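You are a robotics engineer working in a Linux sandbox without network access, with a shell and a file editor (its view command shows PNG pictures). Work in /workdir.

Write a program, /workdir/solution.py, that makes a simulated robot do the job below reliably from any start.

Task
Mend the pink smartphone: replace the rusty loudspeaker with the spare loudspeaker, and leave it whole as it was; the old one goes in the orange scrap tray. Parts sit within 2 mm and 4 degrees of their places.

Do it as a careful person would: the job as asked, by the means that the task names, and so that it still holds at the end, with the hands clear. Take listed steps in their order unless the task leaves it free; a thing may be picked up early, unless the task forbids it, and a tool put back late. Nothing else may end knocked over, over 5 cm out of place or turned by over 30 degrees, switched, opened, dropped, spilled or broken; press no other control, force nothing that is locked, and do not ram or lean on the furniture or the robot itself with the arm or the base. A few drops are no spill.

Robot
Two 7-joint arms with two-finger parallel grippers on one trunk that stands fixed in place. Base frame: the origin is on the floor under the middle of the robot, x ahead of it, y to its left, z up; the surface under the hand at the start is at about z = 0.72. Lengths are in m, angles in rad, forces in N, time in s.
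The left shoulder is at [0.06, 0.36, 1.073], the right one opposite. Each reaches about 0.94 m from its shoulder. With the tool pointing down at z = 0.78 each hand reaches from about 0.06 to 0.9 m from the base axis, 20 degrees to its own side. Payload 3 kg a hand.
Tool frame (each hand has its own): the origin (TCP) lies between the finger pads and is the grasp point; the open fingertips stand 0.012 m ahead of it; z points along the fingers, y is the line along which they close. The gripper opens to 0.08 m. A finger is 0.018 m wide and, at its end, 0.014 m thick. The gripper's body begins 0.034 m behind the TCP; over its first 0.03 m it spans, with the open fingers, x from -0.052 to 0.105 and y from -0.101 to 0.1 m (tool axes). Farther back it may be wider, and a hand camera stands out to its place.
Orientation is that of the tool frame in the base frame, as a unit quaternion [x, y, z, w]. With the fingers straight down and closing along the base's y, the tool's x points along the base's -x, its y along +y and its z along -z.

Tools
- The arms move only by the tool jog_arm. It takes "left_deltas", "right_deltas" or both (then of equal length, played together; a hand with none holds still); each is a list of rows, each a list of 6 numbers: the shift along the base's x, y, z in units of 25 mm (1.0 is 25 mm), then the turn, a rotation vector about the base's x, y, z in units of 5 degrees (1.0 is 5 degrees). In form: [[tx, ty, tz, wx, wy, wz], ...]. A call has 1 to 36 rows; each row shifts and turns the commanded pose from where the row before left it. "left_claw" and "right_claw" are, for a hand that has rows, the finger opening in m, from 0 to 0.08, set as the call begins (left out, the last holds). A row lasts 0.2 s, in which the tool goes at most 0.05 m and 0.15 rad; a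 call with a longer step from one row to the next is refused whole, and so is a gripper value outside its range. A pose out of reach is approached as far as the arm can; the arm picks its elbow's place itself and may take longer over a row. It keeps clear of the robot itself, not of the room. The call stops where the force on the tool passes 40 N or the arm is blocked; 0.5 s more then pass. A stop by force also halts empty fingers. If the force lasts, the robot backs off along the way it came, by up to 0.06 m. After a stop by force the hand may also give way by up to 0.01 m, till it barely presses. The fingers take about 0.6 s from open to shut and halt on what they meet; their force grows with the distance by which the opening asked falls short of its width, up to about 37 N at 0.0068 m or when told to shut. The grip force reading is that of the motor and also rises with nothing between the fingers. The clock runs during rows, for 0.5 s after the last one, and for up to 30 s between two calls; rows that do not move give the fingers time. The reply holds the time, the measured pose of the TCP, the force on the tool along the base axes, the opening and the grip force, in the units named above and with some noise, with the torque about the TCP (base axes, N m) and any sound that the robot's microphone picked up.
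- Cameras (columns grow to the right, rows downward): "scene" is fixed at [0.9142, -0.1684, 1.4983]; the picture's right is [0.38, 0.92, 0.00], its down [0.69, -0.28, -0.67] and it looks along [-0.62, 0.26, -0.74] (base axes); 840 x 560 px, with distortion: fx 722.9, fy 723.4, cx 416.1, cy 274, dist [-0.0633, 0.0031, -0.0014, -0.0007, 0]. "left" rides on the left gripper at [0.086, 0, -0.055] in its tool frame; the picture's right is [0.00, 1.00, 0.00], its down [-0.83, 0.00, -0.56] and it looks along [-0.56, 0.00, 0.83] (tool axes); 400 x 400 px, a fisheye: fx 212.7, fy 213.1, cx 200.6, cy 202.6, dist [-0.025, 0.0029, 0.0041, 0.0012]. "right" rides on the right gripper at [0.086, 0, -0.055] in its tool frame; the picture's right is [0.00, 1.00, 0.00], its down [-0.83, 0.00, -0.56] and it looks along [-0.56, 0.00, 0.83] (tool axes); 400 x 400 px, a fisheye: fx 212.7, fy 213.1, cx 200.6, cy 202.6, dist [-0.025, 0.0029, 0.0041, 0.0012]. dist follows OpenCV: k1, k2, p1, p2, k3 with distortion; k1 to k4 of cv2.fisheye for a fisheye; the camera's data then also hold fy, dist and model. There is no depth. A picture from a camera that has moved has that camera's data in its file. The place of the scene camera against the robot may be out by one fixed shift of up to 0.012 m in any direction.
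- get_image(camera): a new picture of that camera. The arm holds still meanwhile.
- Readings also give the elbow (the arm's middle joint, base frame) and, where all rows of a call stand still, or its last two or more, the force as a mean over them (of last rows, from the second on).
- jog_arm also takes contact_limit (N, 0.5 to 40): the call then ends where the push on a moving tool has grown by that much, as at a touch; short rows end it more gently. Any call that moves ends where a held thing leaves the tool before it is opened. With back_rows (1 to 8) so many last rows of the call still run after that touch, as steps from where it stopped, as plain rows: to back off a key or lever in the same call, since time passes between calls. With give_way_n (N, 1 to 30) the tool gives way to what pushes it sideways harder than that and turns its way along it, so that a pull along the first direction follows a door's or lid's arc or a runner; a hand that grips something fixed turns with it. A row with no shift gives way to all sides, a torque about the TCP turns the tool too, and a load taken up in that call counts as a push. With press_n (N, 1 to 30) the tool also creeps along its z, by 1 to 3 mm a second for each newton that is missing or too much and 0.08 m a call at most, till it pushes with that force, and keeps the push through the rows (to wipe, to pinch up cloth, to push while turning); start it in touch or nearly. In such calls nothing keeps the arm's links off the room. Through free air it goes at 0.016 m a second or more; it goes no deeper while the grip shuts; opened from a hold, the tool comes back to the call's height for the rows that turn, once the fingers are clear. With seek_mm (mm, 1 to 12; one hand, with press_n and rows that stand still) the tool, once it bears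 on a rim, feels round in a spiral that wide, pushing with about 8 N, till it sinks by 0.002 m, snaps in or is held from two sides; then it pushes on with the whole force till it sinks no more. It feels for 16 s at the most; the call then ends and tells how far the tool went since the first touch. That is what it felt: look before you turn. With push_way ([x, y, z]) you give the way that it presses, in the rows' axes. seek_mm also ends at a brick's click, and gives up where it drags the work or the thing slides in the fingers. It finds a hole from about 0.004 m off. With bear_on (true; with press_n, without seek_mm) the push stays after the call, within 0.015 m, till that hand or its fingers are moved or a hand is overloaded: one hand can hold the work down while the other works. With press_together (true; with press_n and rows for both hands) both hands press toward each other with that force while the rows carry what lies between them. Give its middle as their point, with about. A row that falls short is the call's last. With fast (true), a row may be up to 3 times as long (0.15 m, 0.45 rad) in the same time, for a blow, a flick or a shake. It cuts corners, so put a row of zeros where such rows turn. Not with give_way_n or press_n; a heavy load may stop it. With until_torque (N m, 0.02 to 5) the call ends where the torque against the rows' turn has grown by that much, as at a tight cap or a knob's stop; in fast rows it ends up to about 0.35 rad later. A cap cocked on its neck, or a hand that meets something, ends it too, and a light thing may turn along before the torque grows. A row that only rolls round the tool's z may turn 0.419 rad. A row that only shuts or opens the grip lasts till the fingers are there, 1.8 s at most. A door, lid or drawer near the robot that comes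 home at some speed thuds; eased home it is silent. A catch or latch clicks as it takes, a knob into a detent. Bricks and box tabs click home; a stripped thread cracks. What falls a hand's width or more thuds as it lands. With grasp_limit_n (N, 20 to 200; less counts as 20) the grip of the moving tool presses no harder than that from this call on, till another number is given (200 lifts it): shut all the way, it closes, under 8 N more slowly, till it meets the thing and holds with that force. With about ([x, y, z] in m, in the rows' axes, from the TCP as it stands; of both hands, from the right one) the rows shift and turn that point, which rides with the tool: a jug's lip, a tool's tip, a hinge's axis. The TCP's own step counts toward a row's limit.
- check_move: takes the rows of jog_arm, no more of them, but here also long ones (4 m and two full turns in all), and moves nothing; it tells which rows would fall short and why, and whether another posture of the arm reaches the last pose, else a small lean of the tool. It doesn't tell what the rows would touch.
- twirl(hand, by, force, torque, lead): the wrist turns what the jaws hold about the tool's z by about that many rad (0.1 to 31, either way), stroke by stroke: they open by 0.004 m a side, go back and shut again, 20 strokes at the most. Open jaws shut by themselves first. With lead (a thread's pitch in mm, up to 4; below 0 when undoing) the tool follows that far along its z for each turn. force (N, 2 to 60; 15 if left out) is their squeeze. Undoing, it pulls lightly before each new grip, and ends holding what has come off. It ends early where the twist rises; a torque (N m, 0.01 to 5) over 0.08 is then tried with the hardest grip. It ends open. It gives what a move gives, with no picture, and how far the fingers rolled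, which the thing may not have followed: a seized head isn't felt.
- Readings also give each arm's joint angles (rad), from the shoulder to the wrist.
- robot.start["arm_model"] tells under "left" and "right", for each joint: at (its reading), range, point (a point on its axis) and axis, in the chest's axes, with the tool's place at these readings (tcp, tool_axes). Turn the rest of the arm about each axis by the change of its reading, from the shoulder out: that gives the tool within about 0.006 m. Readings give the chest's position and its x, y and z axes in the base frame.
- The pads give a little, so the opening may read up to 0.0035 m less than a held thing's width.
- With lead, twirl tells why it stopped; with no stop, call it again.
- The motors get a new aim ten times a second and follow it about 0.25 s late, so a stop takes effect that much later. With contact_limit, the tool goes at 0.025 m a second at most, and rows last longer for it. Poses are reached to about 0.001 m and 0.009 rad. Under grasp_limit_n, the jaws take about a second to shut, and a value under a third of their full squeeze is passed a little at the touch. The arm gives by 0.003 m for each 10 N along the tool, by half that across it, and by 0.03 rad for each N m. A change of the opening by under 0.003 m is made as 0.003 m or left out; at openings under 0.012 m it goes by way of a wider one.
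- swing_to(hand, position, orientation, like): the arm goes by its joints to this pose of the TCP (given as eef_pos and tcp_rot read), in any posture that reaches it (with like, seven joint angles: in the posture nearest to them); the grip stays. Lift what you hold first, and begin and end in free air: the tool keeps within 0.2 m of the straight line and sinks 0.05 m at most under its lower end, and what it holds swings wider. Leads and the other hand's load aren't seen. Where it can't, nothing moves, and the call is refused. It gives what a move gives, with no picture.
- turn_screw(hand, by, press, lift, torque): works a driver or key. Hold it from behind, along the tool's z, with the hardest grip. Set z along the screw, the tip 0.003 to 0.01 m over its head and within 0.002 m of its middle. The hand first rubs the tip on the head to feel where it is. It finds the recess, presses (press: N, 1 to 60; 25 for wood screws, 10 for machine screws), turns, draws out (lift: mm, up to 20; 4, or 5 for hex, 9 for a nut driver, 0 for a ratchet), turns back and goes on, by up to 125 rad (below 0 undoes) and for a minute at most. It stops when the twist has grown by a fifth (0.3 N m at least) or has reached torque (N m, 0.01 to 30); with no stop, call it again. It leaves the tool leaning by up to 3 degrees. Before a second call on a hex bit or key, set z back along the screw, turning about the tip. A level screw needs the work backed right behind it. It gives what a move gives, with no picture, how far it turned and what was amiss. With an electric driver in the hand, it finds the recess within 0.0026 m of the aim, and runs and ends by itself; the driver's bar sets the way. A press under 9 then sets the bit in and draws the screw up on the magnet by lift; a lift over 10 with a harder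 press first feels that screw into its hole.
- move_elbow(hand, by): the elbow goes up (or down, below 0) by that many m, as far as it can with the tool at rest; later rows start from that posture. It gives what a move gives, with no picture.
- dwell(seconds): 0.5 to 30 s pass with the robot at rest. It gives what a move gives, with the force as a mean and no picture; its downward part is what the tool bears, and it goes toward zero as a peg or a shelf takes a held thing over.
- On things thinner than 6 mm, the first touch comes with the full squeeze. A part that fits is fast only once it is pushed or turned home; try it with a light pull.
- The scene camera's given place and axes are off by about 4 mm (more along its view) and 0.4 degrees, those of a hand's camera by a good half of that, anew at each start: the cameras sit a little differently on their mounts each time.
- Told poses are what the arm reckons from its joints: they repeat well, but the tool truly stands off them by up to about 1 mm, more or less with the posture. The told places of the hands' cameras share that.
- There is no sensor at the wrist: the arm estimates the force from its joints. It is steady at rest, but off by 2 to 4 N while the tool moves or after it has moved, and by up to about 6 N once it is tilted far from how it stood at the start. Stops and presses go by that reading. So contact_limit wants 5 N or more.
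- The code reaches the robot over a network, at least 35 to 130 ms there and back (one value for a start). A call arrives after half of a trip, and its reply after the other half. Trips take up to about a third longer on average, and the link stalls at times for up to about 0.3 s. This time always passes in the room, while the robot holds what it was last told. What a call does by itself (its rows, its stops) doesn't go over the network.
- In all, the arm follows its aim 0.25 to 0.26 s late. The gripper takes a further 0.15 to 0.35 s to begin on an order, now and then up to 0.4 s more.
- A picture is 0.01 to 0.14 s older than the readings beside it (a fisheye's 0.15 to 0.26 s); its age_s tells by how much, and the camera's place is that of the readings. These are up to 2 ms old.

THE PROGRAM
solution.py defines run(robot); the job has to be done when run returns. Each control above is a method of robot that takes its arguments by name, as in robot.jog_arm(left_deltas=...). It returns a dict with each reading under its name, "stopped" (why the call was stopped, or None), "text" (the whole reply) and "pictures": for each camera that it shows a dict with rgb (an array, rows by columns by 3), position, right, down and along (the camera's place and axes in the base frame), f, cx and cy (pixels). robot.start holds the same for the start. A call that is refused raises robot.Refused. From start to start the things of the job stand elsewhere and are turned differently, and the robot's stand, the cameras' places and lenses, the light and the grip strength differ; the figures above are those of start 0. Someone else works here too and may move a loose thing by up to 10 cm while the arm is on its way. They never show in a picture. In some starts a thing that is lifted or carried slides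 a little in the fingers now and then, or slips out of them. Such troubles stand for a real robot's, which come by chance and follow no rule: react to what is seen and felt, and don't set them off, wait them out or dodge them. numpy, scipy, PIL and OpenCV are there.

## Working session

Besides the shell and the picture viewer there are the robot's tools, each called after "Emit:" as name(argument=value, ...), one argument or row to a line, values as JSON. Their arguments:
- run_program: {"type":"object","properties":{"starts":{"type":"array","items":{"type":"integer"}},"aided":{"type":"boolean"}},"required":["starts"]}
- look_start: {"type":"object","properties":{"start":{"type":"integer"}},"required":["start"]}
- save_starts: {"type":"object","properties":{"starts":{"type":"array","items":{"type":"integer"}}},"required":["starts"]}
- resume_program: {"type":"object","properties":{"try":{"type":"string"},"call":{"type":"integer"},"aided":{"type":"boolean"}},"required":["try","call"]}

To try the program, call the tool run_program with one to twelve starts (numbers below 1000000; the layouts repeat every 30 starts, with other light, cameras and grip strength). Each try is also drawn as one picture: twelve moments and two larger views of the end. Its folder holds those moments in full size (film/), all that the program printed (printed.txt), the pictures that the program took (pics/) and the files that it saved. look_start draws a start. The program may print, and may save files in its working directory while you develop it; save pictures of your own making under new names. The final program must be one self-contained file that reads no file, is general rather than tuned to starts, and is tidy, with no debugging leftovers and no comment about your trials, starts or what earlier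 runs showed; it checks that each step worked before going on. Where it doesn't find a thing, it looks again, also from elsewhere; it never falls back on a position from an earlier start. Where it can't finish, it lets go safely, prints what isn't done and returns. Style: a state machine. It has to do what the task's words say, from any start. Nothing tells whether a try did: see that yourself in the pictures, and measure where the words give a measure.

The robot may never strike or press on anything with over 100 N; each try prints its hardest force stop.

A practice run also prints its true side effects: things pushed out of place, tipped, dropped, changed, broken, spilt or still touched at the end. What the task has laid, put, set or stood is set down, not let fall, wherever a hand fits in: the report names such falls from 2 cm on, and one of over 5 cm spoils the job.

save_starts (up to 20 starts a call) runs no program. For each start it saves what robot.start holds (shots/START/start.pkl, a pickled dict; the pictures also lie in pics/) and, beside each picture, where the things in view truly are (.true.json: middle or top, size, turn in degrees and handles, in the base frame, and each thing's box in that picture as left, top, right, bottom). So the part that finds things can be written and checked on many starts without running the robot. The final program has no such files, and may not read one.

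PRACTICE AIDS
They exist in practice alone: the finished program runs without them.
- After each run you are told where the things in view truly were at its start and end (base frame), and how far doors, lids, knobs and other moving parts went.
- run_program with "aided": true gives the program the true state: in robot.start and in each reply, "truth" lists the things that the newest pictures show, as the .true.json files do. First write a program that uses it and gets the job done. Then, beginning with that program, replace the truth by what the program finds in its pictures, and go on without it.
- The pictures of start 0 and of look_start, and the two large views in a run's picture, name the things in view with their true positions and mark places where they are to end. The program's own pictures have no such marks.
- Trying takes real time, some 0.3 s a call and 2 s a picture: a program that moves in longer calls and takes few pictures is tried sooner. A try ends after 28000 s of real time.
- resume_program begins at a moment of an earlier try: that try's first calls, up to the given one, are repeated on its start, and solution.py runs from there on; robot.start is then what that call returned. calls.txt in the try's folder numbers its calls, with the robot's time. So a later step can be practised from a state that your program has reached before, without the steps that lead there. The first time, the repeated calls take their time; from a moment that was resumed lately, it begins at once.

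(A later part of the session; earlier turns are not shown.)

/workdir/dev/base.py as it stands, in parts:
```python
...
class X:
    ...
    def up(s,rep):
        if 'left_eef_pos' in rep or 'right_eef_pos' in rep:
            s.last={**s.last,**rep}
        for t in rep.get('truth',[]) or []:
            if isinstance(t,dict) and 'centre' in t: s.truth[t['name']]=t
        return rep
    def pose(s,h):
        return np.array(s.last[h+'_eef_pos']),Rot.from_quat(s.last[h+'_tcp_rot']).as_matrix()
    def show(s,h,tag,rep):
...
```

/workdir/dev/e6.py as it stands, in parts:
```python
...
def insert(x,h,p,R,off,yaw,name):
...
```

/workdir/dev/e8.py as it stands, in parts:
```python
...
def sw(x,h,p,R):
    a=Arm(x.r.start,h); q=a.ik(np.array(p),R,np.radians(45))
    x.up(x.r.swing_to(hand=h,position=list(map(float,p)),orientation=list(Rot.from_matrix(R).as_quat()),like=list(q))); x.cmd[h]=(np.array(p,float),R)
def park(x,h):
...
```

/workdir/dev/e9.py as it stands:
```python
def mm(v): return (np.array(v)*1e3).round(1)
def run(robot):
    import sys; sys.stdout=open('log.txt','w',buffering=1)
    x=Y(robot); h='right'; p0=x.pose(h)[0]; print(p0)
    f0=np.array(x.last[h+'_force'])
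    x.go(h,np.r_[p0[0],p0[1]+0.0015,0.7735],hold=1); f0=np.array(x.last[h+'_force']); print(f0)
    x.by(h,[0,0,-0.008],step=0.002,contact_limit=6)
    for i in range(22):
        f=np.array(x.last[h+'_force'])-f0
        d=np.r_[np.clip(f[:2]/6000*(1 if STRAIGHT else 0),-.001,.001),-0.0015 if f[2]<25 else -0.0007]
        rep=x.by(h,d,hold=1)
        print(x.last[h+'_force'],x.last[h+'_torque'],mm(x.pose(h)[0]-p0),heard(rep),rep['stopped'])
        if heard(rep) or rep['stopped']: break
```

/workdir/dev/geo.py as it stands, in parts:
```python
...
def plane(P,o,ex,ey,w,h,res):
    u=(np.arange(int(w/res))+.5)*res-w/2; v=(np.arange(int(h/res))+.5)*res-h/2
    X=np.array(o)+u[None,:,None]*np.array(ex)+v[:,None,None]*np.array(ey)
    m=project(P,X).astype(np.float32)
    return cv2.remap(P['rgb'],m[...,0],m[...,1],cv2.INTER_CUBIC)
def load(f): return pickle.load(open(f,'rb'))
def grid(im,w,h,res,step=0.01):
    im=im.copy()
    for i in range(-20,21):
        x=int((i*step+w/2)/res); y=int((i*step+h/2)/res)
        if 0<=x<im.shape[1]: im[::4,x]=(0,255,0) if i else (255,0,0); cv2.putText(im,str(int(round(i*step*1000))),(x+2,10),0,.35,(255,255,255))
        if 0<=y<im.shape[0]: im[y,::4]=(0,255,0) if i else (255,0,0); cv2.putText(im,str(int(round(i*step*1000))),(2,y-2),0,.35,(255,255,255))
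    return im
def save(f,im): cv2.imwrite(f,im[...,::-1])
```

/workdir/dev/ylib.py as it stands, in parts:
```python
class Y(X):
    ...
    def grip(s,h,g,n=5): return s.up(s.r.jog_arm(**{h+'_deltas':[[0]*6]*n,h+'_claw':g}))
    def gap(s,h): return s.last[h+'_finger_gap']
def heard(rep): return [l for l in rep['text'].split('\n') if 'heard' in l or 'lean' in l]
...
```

```bash
cd /workdir; cat runs/015_start11/log.txt; (cat dev/base.py dev/ylib.py; echo STRAIGHT=False; cat dev/e9.py) > solution.py
```

```text
[ 0.4503 -0.0817  0.7798]
[ 0.3 -1.   0. ]
[-0.1, -1.7, 5.8] [-0.01, 0.06, 0.09] [-0.1  2.1 -6.8] [] None
[0.1, -0.7, 7.7] [0.02, 0.05, 0.09] [ 0.   1.9 -6.9] [] None
[-0.3, -1.0, 10.4] [0.02, 0.06, 0.1] [ 0.1  1.8 -6.9] [] None
[0.4, -1.7, 15.5] [0.01, 0.04, 0.09] [ 0.  2. -7.] [] None
[-2.2, -2.6, 18.9] [0.0, 0.05, 0.08] [ 0.   2.  -7.1] [] None
[-0.3, -3.3, 21.3] [0.01, 0.15, 0.14] [-0.4  1.7 -8.1] ['heard: snap'] None
```

Emit:
resume_program(
  try="014_start11",
  call=119,
)

```text
start 11: the program ran to its end; ended at 178 s after 8 calls; force stops 0; side effects: sp new is still touched; picture: runs/016_start11/film.png
truly, at the start (base frame, m): spare loudspeaker middle [0.541, -0.079, 0.731], turned -79.0 degrees; pink back cover middle [0.45, -0.03, 0.758], turned -90.0 degrees; orange scrap tray top [0.42, 0.15, 0.724], turned -90.0 degrees; battery charger plug middle [0.61, -0.408, 0.805], turned -180.0 degrees; black circuit board middle [0.6, 0.185, 0.721], turned 82.0 degrees; charge key middle [0.566, -0.225, 0.742], slid to -0.0 (shut 0.0, open 0.002); battery charger middle [0.605, -0.18, 0.732], turned -90.0 degrees; wipes box middle [0.798, 0.195, 0.761], turned 133.0 degrees; heat dial middle [0.748, -0.175, 0.75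], turned to 0.0 degrees (shut 0.0, open 270.0); alcohol pump dish middle [0.75, 0.035, 0.805], slid to -0.0 (shut 0.0, open 0.004); red phone middle [0.615, 0.35, 0.724], turned 98.0 degrees; battery charger cord middle [0.622, -0.336, 0.732]; black port tester middle [0.798, 0.195, 0.736], turned 136.0 degrees; gold glass back middle [0.605, 0.05, 0.728], turned -180.0 degrees; stickers box middle [0.827, 0.158, 0.754], turned 135.0 degrees; gold phone middle [0.605, 0.05, 0.723], turned -180.0 degrees
truly, at the end (base frame, m): spare loudspeaker middle [0.449, -0.08, 0.757], turned -90.0 degrees; pink back cover middle [0.45, 0.301, 0.724], turned -90.0 degrees; rusty loudspeaker middle [0.42, 0.15, 0.727], turned -90.0 degrees; orange scrap tray top [0.42, 0.15, 0.724], turned -90.0 degrees; phone holder middle [0.45, -0.03, 0.74], turned -90.0 degrees; loudspeaker rest middle [0.541, -0.079, 0.724], turned -79.0 degrees; charge key middle [0.566, -0.225, 0.742], slid to -0.0 (shut 0.0, open 0.002); battery charger middle [0.605, -0.18, 0.732], turned -90.0 degrees; gold phone middle [0.605, 0.05, 0.723], turned -180.0 degrees; gold glass back middle [0.605, 0.05, 0.728], turned -180.0 degrees; repair ticket middle [0.462, -0.295, 0.748], turned -90.0 degrees; orange scrap tray middle [0.42, 0.15, 0.732], turned -90.0 degrees; flat phone battery middle [0.68, -0.056, 0.722], turned 90.0 degrees; flat phone battery lead middle [0.701, -0.108, 0.723], turned to -0.1 degrees (shut -10.0, open 170.0); black circuit board middle [0.6, 0.185, 0.721], turned 82.0 degrees; battery charger cord middle [0.622, -0.336, 0.732]
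truly, parts that move: charge key slides from 0 (shut) to 2 (open) mm: -0 at the start, -0 to -0 on the way, -0 at the end; heat dial turns from 0 (shut) to 270 (open) degrees: 0 at the start, 0 to 0 on the way, 0 at the end; alcohol pump dish slides from 0 (shut) to 4 (open) mm: -0 at the start, -0 to -0 on the way, -0 at the end; flat phone battery lead turns from -10 (shut) to 170 (open) degrees: -0.1 at the start, -0.1 to -0.1 on the way, -0.1 at the end
```

```bash
cd /workdir; cat runs/016_start11/log.txt
```

```text
[ 0.4503 -0.0817  0.7798]
[ 0.2 -1.   0. ]
[0.0, -1.7, 5.8] [0.0, 0.06, 0.1] [-0.1  2.1 -6.8] [] None
[0.1, -0.7, 7.6] [0.03, 0.05, 0.09] [ 0.   1.9 -6.9] [] None
[-1.3, -3.0, 11.0] [-0.02, 0.02, 0.08] [ 0.1  2.1 -6.9] [] None
[-1.7, -2.2, 16.0] [-0.01, 0.01, 0.08] [ 0.1  2.  -7. ] [] None
[-2.4, -2.7, 18.9] [-0.02, -0.01, 0.07] [ 0.1  2.  -7.1] [] None
[-3.8, -6.0, 22.8] [-0.05, 0.05, 0.14] [-0.4  1.6 -8.3] ['heard: snap'] None
```

```bash
cd /workdir; python3 - <<'E'
import sys; sys.path.insert(0,'dev')
from geo import *
ims=[]
d=load('runs/014_start13/left_cal1.pkl'); c=np.array([0.55,-0.13,0])
for n,z in (('left_cal0',0.761),('left_cal2',0.732),('left_cal1',0.732)):
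    d=load(f'runs/014_start0/{n}.pkl'); c=np.array([0.5,-0.03,z])
    ims.append(grid(plane(d['pic'],c,[0,1,0],[1,0,0],0.22,0.11,0.00025),0.22,0.11,0.00025))
d=load('runs/014_start16/tray_a.pkl'); ims.append(grid(plane(d['pic'],[0.47,0.2,0.744],[0,1,0],[1,0,0],0.22,0.13,0.00025),0.22,0.13,0.00025)[40:480])
save('dev/m.png',np.vstack([np.hstack(ims[:2]),np.hstack(ims[2:])]))
E
```

```text
(no output)
```

View /workdir/dev/m.png

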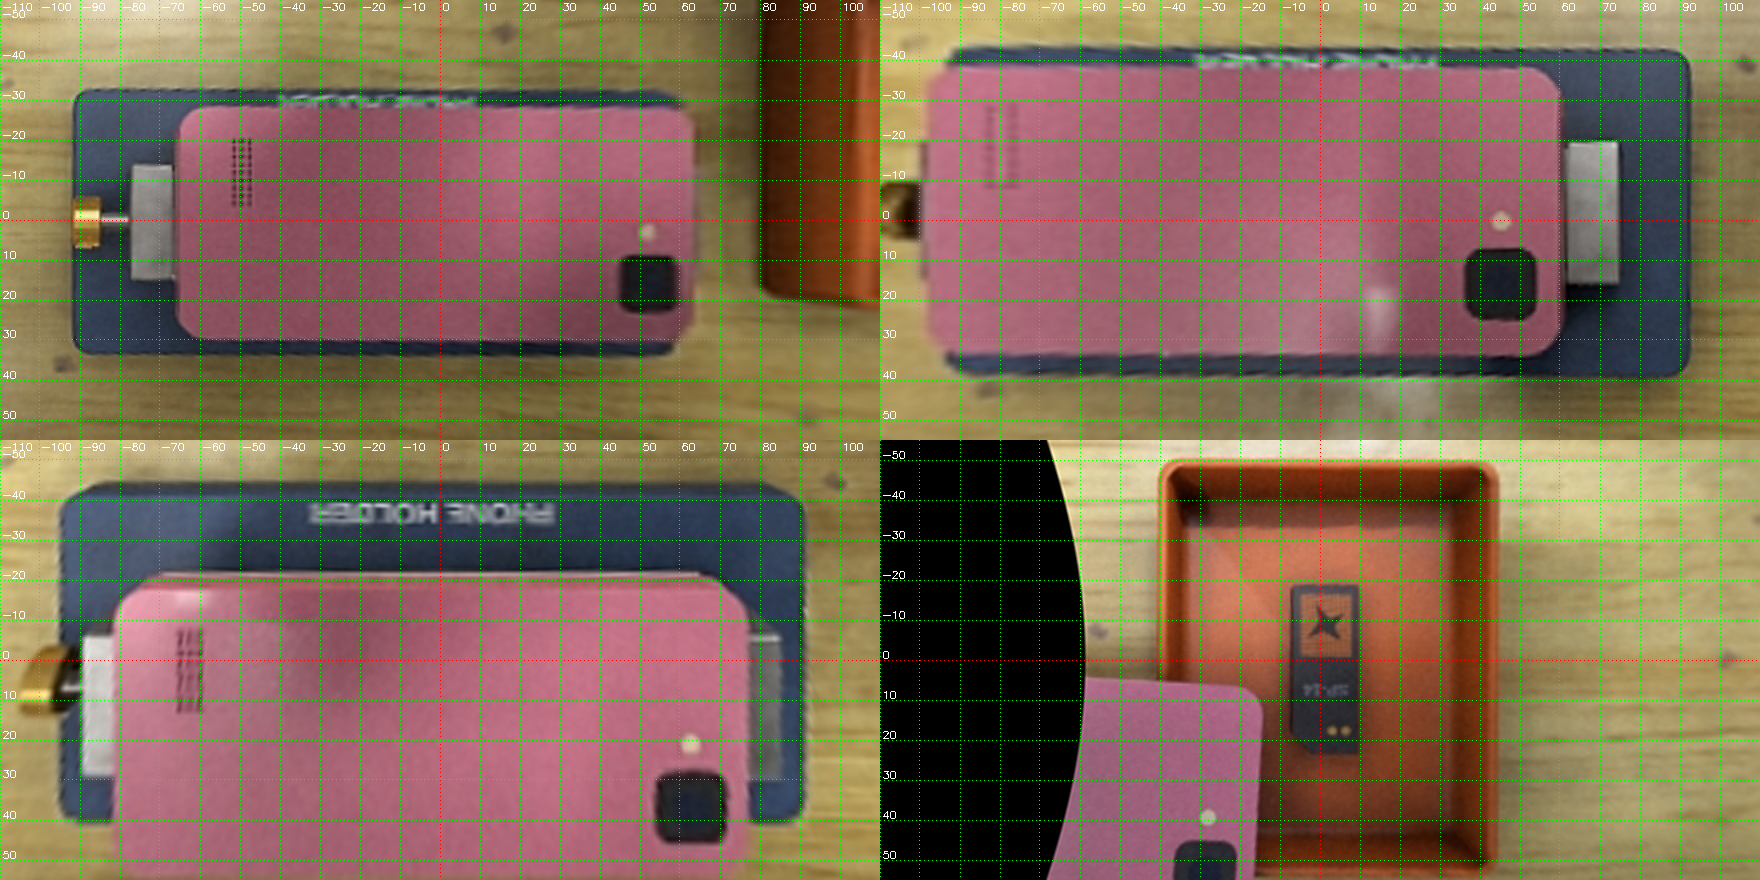

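```bash
mkdir -p /workdir/src; cd /workdir; cat > dev/vis.py <<'E'
import cv2
import numpy as np
from scipy.optimize import least_squares
from scipy.spatial.transform import Rotation

MM = 0.001
BENCH = 0.72


def frame(position=(0, 0, 0), yaw=0.0, pitch=0.0):
    pose = np.eye(4)
    pose[:3, :3] = Rotation.from_euler("ZY", [yaw, pitch], degrees=True).as_matrix()
    pose[:3, 3] = position
    return pose


def twist(six):
    pose = np.eye(4)
    pose[:3, :3] = Rotation.from_rotvec(six[3:]).as_matrix()
    pose[:3, 3] = six[:3]
    return pose


def apply(pose, points):
    return np.asarray(points) @ pose[:3, :3].T + pose[:3, 3]


inverse = np.linalg.inv


def yaw_of(pose):
    return np.degrees(np.arctan2(pose[1, 0], pose[0, 0]))


def blocked(eye, points, boxes, pose=np.eye(4)):
    eye, points = apply(inverse(pose), eye), apply(inverse(pose), points)
    hidden = np.zeros(points.shape[:-1], bool)
    for low, high in np.asarray(boxes, float).reshape(-1, 2, 3) * MM:
        a, b = ((corner - eye) / (points - eye + 1e-12) for corner in (low, high))
        enter, leave = np.minimum(a, b).max(-1), np.maximum(a, b).min(-1)
        hidden |= (enter < leave) & (enter < 1) & (leave > 0)
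    return hidden


class Shot:
    def __init__(self, picture, tool, gap, mount, held=()):
        self.lens = picture
        self.rgb = cv2.GaussianBlur(picture["rgb"].astype(np.float32), (0, 0), 0.9)
        self.told = np.eye(4)
        axes = np.column_stack([picture[k] for k in ("right", "down", "along")])
        self.told[:3, :3] = Rotation.from_matrix(axes).as_matrix()
        self.told[:3, 3] = picture["position"]
        self.tool, self.mount = tool, mount
        inner = gap / MM / 2 - 3
        self.hand = [((-12, inner, -60), (12, inner + 24, 16)),
                     ((-12, -inner - 24, -60), (12, -inner, 16)),
                     ((-12, -100, -90), (12, 100, -19)), *held]

    @property
    def pose(self):
        return self.told @ twist(self.mount)

    def project(self, points):
        lens = self.lens
        p = apply(inverse(self.pose), points)
        across = np.hypot(p[..., 0], p[..., 1]) + 1e-12
        angle = np.arctan2(across, p[..., 2])
        scale = angle * np.polyval([*lens["dist"][::-1], 1], angle ** 2) / across
        return p[..., :2] * scale[..., None] * (lens["f"], lens["fy"]) + (lens["cx"], lens["cy"])

    def sees(self, points):
        pixels = self.project(points)
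        height, width = self.rgb.shape[:2]
        inside = ((pixels > 4) & (pixels < (width - 5, height - 5))).all(-1)
        inside &= np.linalg.norm(pixels - (self.lens["cx"], self.lens["cy"]), axis=-1) < 0.52 * width
        return inside & ~blocked(self.pose[:3, 3], points, self.hand, self.tool)

    def sample(self, pixels):
        return cv2.remap(self.rgb, pixels.astype(np.float32), None, cv2.INTER_LINEAR,
                         borderMode=cv2.BORDER_REPLICATE)


class Face:
    def __init__(self, x, y, z, key, corner=2.0, spacing=2.0):
        self.z, self.key = np.array(z) * MM, np.array(key, np.float32)
        self.x, self.y = x, y
        rims = []
        for axis, (ends, span) in enumerate(((x, y), (y, x))):
            count = max(3, int((span[1] - span[0] - 2 * corner) / spacing) + 1)
            for end, sign in zip(ends, (-1, 1)):
                rim = np.zeros((count, 6))
                rim[:, axis], rim[:, 3 + axis] = end * MM, sign
                rim[:, 1 - axis] = np.linspace(span[0] + corner, span[1] - corner, count) * MM
                rims.append(rim)
        self.points, self.normals = np.hsplit(np.vstack(rims), 2)


class Part:
    def __init__(self, name, faces, shades=()):
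        self.name, self.faces, self.shades = name, faces, shades


def find_edges(shot, part, pose, reach):
    eye = apply(inverse(pose), shot.pose[:3, 3])
    steps = np.arange(-reach - 1, reach + 1.1, 0.5)
    found = []
    for face in part.faces:
        points = face.points.copy()
        wall_seen = ((eye - points) * face.normals).sum(1) > 0
        points[:, 2] = np.where(wall_seen, *face.z)
        seen = shot.sees(apply(pose, points)) & ~blocked(eye, points, part.shades if face is part.faces[-1] else ())
        if not seen.any():
            continue
        points, normals = points[seen], face.normals[seen]
        pixels = shot.project(apply(pose, points))
        along = shot.project(apply(pose, points + np.cross((0, 0, MM), normals))) - pixels
        along /= np.linalg.norm(along, axis=1, keepdims=True)
        outward = along @ ((0, 1), (-1, 0))
        line = pixels[:, None] + steps[:, None] * outward[:, None]
        profile = sum(shot.sample(line + k * along[:, None]) for k in (-1.5, 0, 1.5)) @ face.key / 3
        fall = profile[:, :-4] - profile[:, 4:]
        offsets = steps[2:-2]
        peak = (fall * (1 - 0.4 * (offsets / reach) ** 2))[:, 1:-1].argmax(1) + 1
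        before, at, after = (fall[np.arange(len(peak)), peak + k] for k in (-1, 0, 1))
        shift = np.clip(0.5 * (after - before) / np.maximum(2 * at - before - after, 1e-3), -1, 1)
        pixels = pixels + (offsets[peak] + 0.5 * shift)[:, None] * outward
        weight = np.clip((at - 4) / 8, 0, 1)
        found.append(np.column_stack([points, pixels, outward, weight]))
    return np.vstack(found) if found else np.zeros((0, 8))


def misses(shot, pose, edges):
    return ((shot.project(apply(pose, edges[:, :3])) - edges[:, 3:5]) * edges[:, 5:7]).sum(1)


LEVEL = (0, 1, 5)
FREE = (0, 1, 2, 3, 4, 5)


def fit(shots, part, pose, axes=LEVEL, reaches=(12, 6, 3), calibrate=False):
    mount = shots[0].mount
    for reach in reaches:
        edges = [find_edges(shot, part, pose, reach) for shot in shots]
        if sum(map(len, edges)) < 12:
            return pose, 0.0

        def posed(values):
            if calibrate:
                mount[:] = values[-6:]
            six = np.zeros(6)
            six[list(axes)] = values[:len(axes)]
            return pose @ twist(six)

        def residuals(values):
            trial = posed(values)
            return np.concatenate([misses(s, trial, e) * e[:, 7] for s, e in zip(shots, edges)]
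                                  + [values * prior])

        prior = np.r_[np.array([20, 20, 20, 2, 2, 2])[list(axes)], [150] * 3 * calibrate, [150] * 3 * calibrate]
        start = np.r_[np.zeros(len(axes)), mount[:6 * calibrate]]
        pose = posed(least_squares(residuals, start, loss="cauchy", f_scale=reach / 6, x_scale="jac", max_nfev=25).x)
    good = np.concatenate([(abs(misses(s, pose, e)) < 1) & (e[:, 7] > 0.5) for s, e in zip(shots, edges)])
    return pose, good.mean()
E
cat > dev/h.py <<'E'
import sys,pickle,glob,os; sys.path.insert(0,'/workdir/dev')
from vis import *
np.set_printoptions(suppress=True,linewidth=200)
def load(f): return pickle.load(open(f,'rb'))
def shot(run,name,mount,held=()):
    d=load(f'{run}/{name}.pkl'); L=d['last']
    h=min(('left','right'),key=lambda h:np.linalg.norm(np.array(L[h+'_eef_pos'])-d['pic']['position']))
    T=np.eye(4); T[:3,:3]=Rotation.from_quat(L[h+'_tcp_rot']).as_matrix(); T[:3,3]=L[h+'_eef_pos']
    s=Shot(d['pic'],T,L[h+'_finger_gap'],mount[h] if isinstance(mount,dict) else mount,held); s.truth={t['name']:t for t in d['truth'] or [] if 'centre' in t}; s.name=name
    return s
def draw(s,part,pose,scale=2,reach=3):
    im=cv2.resize(s.lens['rgb'],None,fx=scale,fy=scale,interpolation=cv2.INTER_CUBIC).copy()
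    e=find_edges(s,part,pose,reach); m=misses(s,pose,e) if len(e) else []
    for r,mi in zip(e,m):
        p=(s.project(apply(pose,r[:3]))+.5)*scale-.5
        cv2.circle(im,(int(round(p[0])),int(round(p[1]))),1,(0,255,0) if abs(mi)<1 and r[7]>.5 else (255,0,0),-1)
    cv2.putText(im,s.name,(4,14),0,.5,(0,255,255)); return im
def sheet(ims,cols,f='/workdir/dev/m.png'):
    ims=list(ims)
    while len(ims)%cols: ims.append(np.zeros_like(ims[0]))
    cv2.imwrite(f,np.vstack([np.hstack(ims[i:i+cols]) for i in range(0,len(ims),cols)])[...,::-1])
RUNS=['runs/013_start9']+sorted(glob.glob('runs/014_*'))
E
cat > dev/t1.py <<'E'
from h import *
PINK=(1,-1.5,.5)
def model(a=30,b=66,z0=34,z1=41,pa=42,pb=95,p0=0,p1=12):
    return Part('closed',[Face((-a,a),(-b,b),(z0,z1),PINK,9),Face((-pa,pa),(-pb,pb),(p0,p1),(-.7,-.3,.4),7)],
        [((-31.5,-68,28),(31.5,68,42)),((-17,-81,12),(17,81,34)),((-9,-99,15),(9,-80,36))])
ims=[]
for run in RUNS:
    for h in('left','right'):
        mount=np.zeros(6); S=[shot(run,f'{h}_cal{k}',mount) for k in range(4)]
        c=S[0].truth['pink back cover']['centre']; T=frame((c[0],c[1],BENCH)); M=model()
        P,q=fit(S,M,T,reaches=(14,10,6,3,3),calibrate=True)
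        rms=[np.median(abs(misses(s,P,find_edges(s,M,P,3)))) for s in S]
        print(run[5:],h,'err',((P[:3,3]-T[:3,3])*1e3).round(2),'yaw %.2f q %.2f'%(yaw_of(P),q),'mount',(mount[:3]*1e3).round(1),np.degrees(mount[3:]).round(2),np.round(rms,2))
        if run.endswith(('t0','t9')) and h=='left': ims+=[draw(s,M,P,1.2) for s in S]
sheet(ims,4)
E
python3 dev/t1.py
```

```text
013_start9 left err [0.47 0.56 0.  ] yaw 0.02 q 0.91 mount [ 0.4 -3.2  2.4] [-0.06  0.18  0.16] [0.18 0.38 0.2  0.22]
013_start9 right err [-0.36 -0.17  0.  ] yaw 0.01 q 0.93 mount [-0.   1.6  3.5] [ 0.16  0.27 -0.26] [0.19 0.19 0.22 0.1 ]
014_start0 left err [-0.51 -0.23  0.  ] yaw -0.25 q 0.98 mount [ 1.4  1.  -3.8] [0.2  0.06 0.08] [0.11 0.29 0.1  0.09]
014_start0 right err [ 0.47 -0.61  0.  ] yaw 0.10 q 0.98 mount [ 0.8  1.1 -2.2] [-0.2   0.14 -0.1 ] [0.24 0.43 0.24 0.16]
014_start11 left err [-1.55 -0.99  0.  ] yaw -0.06 q 0.96 mount [-0.2 -1.5 -0.6] [-0.17  0.49  0.01] [0.28 0.2  0.21 0.1 ]
014_start11 right err [-0.1   0.51  0.  ] yaw 0.21 q 0.97 mount [-0.9  3.  -1.8] [-0.15  0.32 -0.29] [0.24 0.28 0.25 0.19]
014_start13 left err [0.1  0.14 0.  ] yaw 0.34 q 0.98 mount [-3.2  0.   1.7] [ 0.01  0.62 -0.1 ] [0.22 0.49 0.2  0.17]
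014_start13 right err [-0.09  0.82  0.  ] yaw 0.16 q 0.96 mount [ 0.  -2.  -3.8] [-0.04  0.28 -0.33] [0.15 0.54 0.19 0.13]
014_start16 left err [-0.04  0.82  0.  ] yaw 0.10 q 0.99 mount [-0.1  1.5 -2.2] [-0.23  0.32 -0.23] [0.17 0.38 0.18 0.12]
014_start16 right err [ 0.42 -0.53  0.  ] yaw 0.24 q 0.99 mount [ 1.9 -0.7 -5.5] [-0.14  0.23 -0.47] [0.13 0.49 0.16 0.14]
014_start34 left err [-0.16 -0.11  0.  ] yaw 0.24 q 0.92 mount [-0.6 -0.4 -3.2] [-0.19  0.56 -0.07] [0.26 0.18 0.16 0.21]
014_start34 right err [-0.86 -0.08  0.  ] yaw 0.07 q 0.99 mount [-0.2 -1.5 -3.5] [ 0.04 -0.   -0.28] [0.22 0.49 0.2  0.12]
014_start6 left err [-0.24  0.44  0.  ] yaw 0.24 q 0.95 mount [-1.4  1.6  3.5] [-0.09  0.33 -0.45] [0.18 0.32 0.2  0.18]
014_start6 right err [0.21 0.15 0.  ] yaw 0.00 q 0.98 mount [ 2.1  0.1 -1.1] [-0.29  0.27 -0.45] [0.11 0.24 0.1  0.11]
```

View /workdir/dev/m.png

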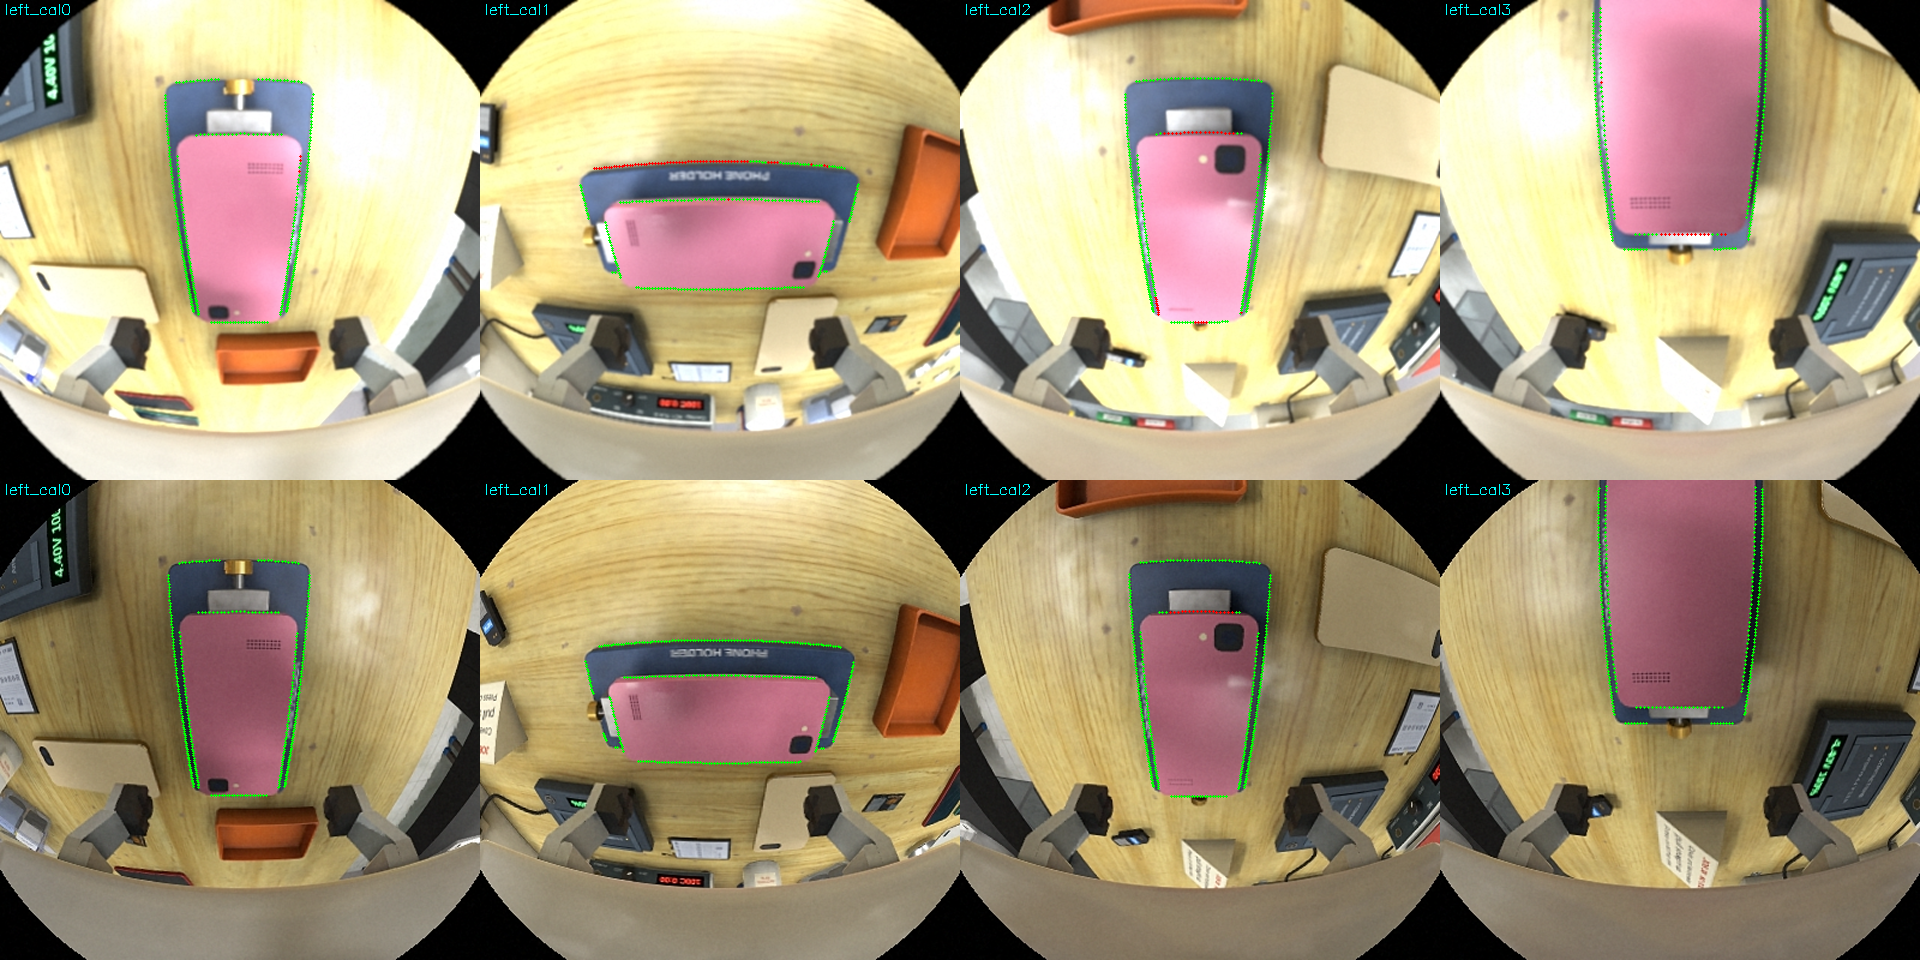

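```bash
cd /workdir; cat > dev/t2.py <<'E'
from h import *
PINK=(1,-1.5,.5)
def model(a=30,b=66,z0=34,z1=41,pa=42,pb=95,p0=0,p1=12):
    return Part('closed',[Face((-a,a),(-b,b),(z0,z1),PINK,9),Face((-pa,pa),(-pb,pb),(p0,p1),(-.7,-.3,.4),7)],
        [((-31.5,-68,28),(31.5,68,42)),((-17,-81,12),(17,81,34)),((-9,-99,15),(9,-80,36))])
kw=eval(sys.argv[1]) if len(sys.argv)>1 else {}
M=model(**kw); acc={}
out=[]
for run in RUNS:
    for h in('left','right'):
        mount=np.zeros(6); S=[shot(run,f'{h}_cal{k}',mount) for k in range(4)]
        c=S[0].truth['pink back cover']['centre']; T=frame((c[0],c[1],BENCH))
        P,q=fit(S,M,T,reaches=(14,10,6,3,3),calibrate=True)
        out.append(np.r_[(P[:2,3]-T[:2,3])*1e3,yaw_of(P),q,mount[:3]*1e3,np.degrees(mount[3:])])
        for k,s in enumerate(S):
            e=find_edges(s,M,P,3); m=-misses(s,P,e); p=e[:,:3]*1e3
            plate=p[:,2]<20
            side=np.where(np.isclose(abs(p[:,0]),np.where(plate,kw.get('pa',42),kw.get('a',30))),np.where(p[:,0]>0,'+x','-x'),np.where(p[:,1]>0,'+y','-y'))
            for f in (0,1):
                for sd in('+x','-x','+y','-y'):
                    w=(plate==f)&(side==sd)
                    if w.sum()>4: acc.setdefault((h,k,'plate' if f else 'cover',sd,round(p[w,2][0])),[]).append(np.median(m[w]))
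out=np.array(out); print('mean',out.mean(0).round(2),'\nstd ',out.std(0).round(2))
for h in('left','right'):
  for k in range(4):
    print(h,k,' '.join(f"{f[0]}{sd}@{z}:{np.mean(v):+.2f}±{np.std(v):.2f}" for (hh,kk,f,sd,z),v in sorted(acc.items()) if hh==h and kk==k))
E
python3 dev/t2.py
```

```text
mean [-0.16  0.05  0.1   0.96  0.    0.03 -1.18 -0.08  0.29 -0.2 ] 
std  [0.53 0.52 0.15 0.03 1.31 1.63 2.79 0.14 0.17 0.19]
left 0 c+x@41:+0.26±0.16 c+y@41:-0.14±0.35 c-x@41:+0.10±0.20 c-y@34:-0.31±0.25 p+x@12:-0.11±0.10 p-x@12:+0.03±0.12 p-y@12:+0.30±0.23
left 1 c+x@41:-0.30±0.19 c+y@41:-0.08±0.25 c-x@34:+0.16±0.13 c-y@41:-0.07±0.14 p+y@12:+0.07±0.17 p-x@0:-0.90±0.25 p-y@12:+0.13±0.15
left 2 c+x@41:+0.21±0.15 c+y@34:-1.28±0.23 c-x@41:+0.18±0.17 c-y@41:-0.20±0.12 p+x@12:+0.01±0.08 p+y@12:+0.07±0.27 p-x@12:+0.03±0.11
left 3 c+x@41:+0.13±0.16 c-x@41:+0.08±0.18 c-y@41:-0.55±0.36 p+x@12:-0.01±0.06 p-x@12:+0.03±0.06 p-y@12:+0.00±0.26
right 0 c+x@41:+0.20±0.17 c+y@34:-0.62±0.40 c-x@41:+0.08±0.10 c-y@41:-0.28±0.11 p+x@12:-0.09±0.09 p+y@12:-0.06±0.13 p-x@12:+0.01±0.09
right 1 c+x@41:-0.34±0.21 c+y@41:+0.24±0.30 c-x@34:+0.38±0.30 c-y@41:-0.36±0.26 p+x@12:-0.00±0.17 p+y@12:+0.15±0.27 p-x@0:-0.74±0.25 p-y@12:-0.04±0.14
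right 2 c+x@41:+0.32±0.19 c+y@41:-0.01±0.11 c-x@41:+0.19±0.10 c-y@34:-0.61±0.27 p+x@12:+0.03±0.11 p-x@12:+0.04±0.07 p-y@12:+0.23±0.19
right 3 c+x@41:+0.06±0.15 c+y@41:-0.62±0.46 c-x@41:+0.06±0.07 p+x@12:+0.03±0.14 p+y@12:-0.08±0.34 p-x@12:+0.02±0.03
```

```bash
cd /workdir; python3 dev/t2.py "dict(a=30.1,b=65.7,z0=34.3,z1=40.8,p0=2.2)"; sed -i 's/+ (lens\["cx"\], lens\["cy"\])$/+ (lens["cx"] - 0.5, lens["cy"] - 0.5)/' dev/vis.py;  python3 dev/t2.py "dict(a=30.1,b=65.7,z0=34.3,z1=40.8,p0=2.2)" | head -2;  sed -i 's/+ (lens\["cx"\] - 0.5, lens\["cy"\] - 0.5)$/+ (lens["cx"], lens["cy"])/' dev/vis.py; grep -n '"cx"' dev/vis.py; python3 - <<'E'
import pickle
for s in (0,1,2,3):
    d=pickle.load(open(f'/workdir/shots/{s}/start.pkl','rb'))
    for c in('left','right'): P=d['pictures'][c]; print(s,c,P['f'],P['fy'],P['cx'],P['cy'],P['dist'],P['rgb'].shape)
E
```

```text
mean [-0.17  0.01  0.1   0.99  0.    0.29 -1.03  0.01  0.29 -0.19] 
std  [0.53 0.52 0.15 0.01 1.32 1.64 2.78 0.15 0.17 0.19]
left 0 c+x@41:+0.18±0.15 c+y@41:+0.21±0.37 c-x@41:-0.02±0.20 c-y@34:-0.02±0.28 p+x@12:-0.12±0.12 p-x@12:-0.01±0.12 p-y@12:+0.12±0.20
left 1 c+x@41:-0.26±0.16 c+y@41:+0.42±0.28 c-x@34:+0.13±0.14 c-y@41:+0.22±0.16 p+y@12:+0.09±0.20 p-x@2:-0.23±0.19 p-y@12:-0.02±0.16
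left 2 c+x@41:+0.10±0.14 c+y@34:-0.67±0.28 c-x@41:+0.08±0.18 c-y@41:-0.05±0.11 p+x@12:-0.03±0.10 p+y@12:+0.16±0.28 p-x@12:-0.01±0.10
left 3 c+x@41:+0.06±0.18 c-x@41:-0.03±0.21 c-y@41:-0.01±0.34 p+x@12:-0.03±0.07 p-x@12:+0.03±0.08 p-y@12:-0.13±0.29
right 0 c+x@41:+0.12±0.15 c+y@34:-0.31±0.36 c-x@41:-0.05±0.09 c-y@41:-0.05±0.23 p+x@12:-0.09±0.10 p+y@12:-0.20±0.21 p-x@12:-0.02±0.09
right 1 c+x@41:-0.27±0.13 c+y@41:+0.63±0.30 c-x@34:+0.26±0.14 c-y@41:+0.04±0.26 p+x@12:-0.17±0.26 p+y@12:+0.09±0.28 p-x@2:-0.15±0.15 p-y@12:-0.08±0.14
right 2 c+x@41:+0.24±0.19 c+y@41:+0.17±0.11 c-x@41:+0.07±0.09 c-y@34:-0.25±0.28 p+x@12:+0.02±0.13 p-x@12:+0.03±0.07 p-y@12:+0.15±0.13
right 3 c+x@41:-0.01±0.16 c+y@41:+0.25±0.57 c-x@41:+0.01±0.05 p+x@12:+0.04±0.11 p+y@12:-0.06±0.41 p-x@12:+0.03±0.03
mean [-0.17  0.01  0.11  0.99 -0.02  0.21 -1.03  0.12  0.16 -0.22] 
std  [0.53 0.52 0.15 0.01 1.32 1.65 2.78 0.14 0.17 0.19]
69:        return p[..., :2] * scale[..., None] * (lens["f"], lens["fy"]) + (lens["cx"], lens["cy"])
75:        inside &= np.linalg.norm(pixels - (self.lens["cx"], self.lens["cy"]), axis=-1) < 0.52 * width
0 left 212.7 213.1 200.6 202.6 [-0.025   0.0029  0.0041  0.0012] (400, 400, 3)
0 right 212.7 213.1 200.6 202.6 [-0.025   0.0029  0.0041  0.0012] (400, 400, 3)
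1 left 212.7 213.1 200.6 202.6 [-0.025   0.0029  0.0041  0.0012] (400, 400, 3)
1 right 212.7 213.1 200.6 202.6 [-0.025   0.0029  0.0041  0.0012] (400, 400, 3)
2 left 212.7 213.1 200.6 202.6 [-0.025   0.0029  0.0041  0.0012] (400, 400, 3)
2 right 212.7 213.1 200.6 202.6 [-0.025   0.0029  0.0041  0.0012] (400, 400, 3)
3 left 212.7 213.1 200.6 202.6 [-0.025   0.0029  0.0041  0.0012] (400, 400, 3)
3 right 212.7 213.1 200.6 202.6 [-0.025   0.0029  0.0041  0.0012] (400, 400, 3)
```

```bash
cd /workdir; cat >> dev/h.py <<'E'
PINK=(1,-1.5,.5)
CLOSED=Part('closed',[Face((-30.1,30.1),(-65.8,65.8),(34.3,40.8),PINK,9),Face((-42,42),(-95,95),(2.2,12),(-.7,-.3,.4),7)],
        [((-31.5,-68,28),(31.5,68,42)),((-17,-81,12),(17,81,34)),((-9,-99,15),(9,-80,36))])
def calib(run):
    f=run+'/cal.pk'
    if os.path.exists(f): return load(f)
    mounts={};poses={}
    for h in('left','right'):
        mounts[h]=np.zeros(6); S=[shot(run,f'{h}_cal{k}',mounts) for k in range(4)]
        c=S[0].truth['pink back cover']['centre']
        poses[h],q=fit(S,CLOSED,frame((c[0],c[1],BENCH)),reaches=(14,10,6,3,3),calibrate=True)
    pickle.dump((mounts,poses),open(f,'wb')); return mounts,poses
def rect(s,pose,w,h,res):
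    u=(np.arange(int(w/res))+.5)*res-w/2; v=h/2-(np.arange(int(h/res))+.5)*res
    X=apply(pose,np.stack(np.broadcast_arrays(u[None],v[:,None],0),-1))
    return cv2.remap(s.lens['rgb'],s.project(X).astype(np.float32),None,cv2.INTER_CUBIC)
E
cat > dev/t3.py <<'E'
from h import *
from geo import grid
PL=Part('plate',CLOSED.faces[1:],CLOSED.shades)
acc={}
for run in RUNS:
    m,P=calib(run)
    for n in('open','fitted'):
        S=[shot(run,n+k,m) for k in('_a','_b')]
        Q,q=fit(S,PL,P['right']); print(run,n,((Q-P['right'])[:2,3]*1e3).round(2),round(yaw_of(Q)-yaw_of(P['right']),2),round(q,2))
        if run.endswith('34') or (n=='fitted' and not run.endswith(('t0','13'))): continue
        for k,s in enumerate(S): acc.setdefault((n,k),[]).append(rect(s,Q@frame((0,-0.05,0.0395)),0.07,0.04,0.0001).astype(float))
sheet([grid(np.mean(v,0).astype(np.uint8),0.07,0.04,0.0001,0.005) for v in acc.values()],2)
E
python3 dev/t3.py
```

```text
runs/013_start9 open [-1.01  0.51] 0.32 0.99
runs/013_start9 fitted [-0.29 -0.36] 0.8 0.99
runs/014_start0 open [-0.35  0.48] 0.05 1.0
runs/014_start0 fitted [-0.31  0.43] 0.04 1.0
runs/014_start11 open [ 0.1 -0.1] -0.04 0.83
runs/014_start11 fitted [-0.31 -0.81] -0.22 0.93
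runs/014_start13 open [-0.35  0.58] 0.12 0.92
runs/014_start13 fitted [-0.87  0.14] -0.17 0.95
runs/014_start16 open [-0.7   0.23] 0.09 1.0
runs/014_start16 fitted [ 0.01 -0.44] 0.21 0.99
runs/014_start34 open [0.32 0.45] -0.04 0.91
runs/014_start34 fitted [-0.02  0.19] -0.19 0.85
runs/014_start6 open [ 0.12 -0.19] -0.08 1.0
runs/014_start6 fitted [ 0.08 -0.12] -0.02 1.0
```

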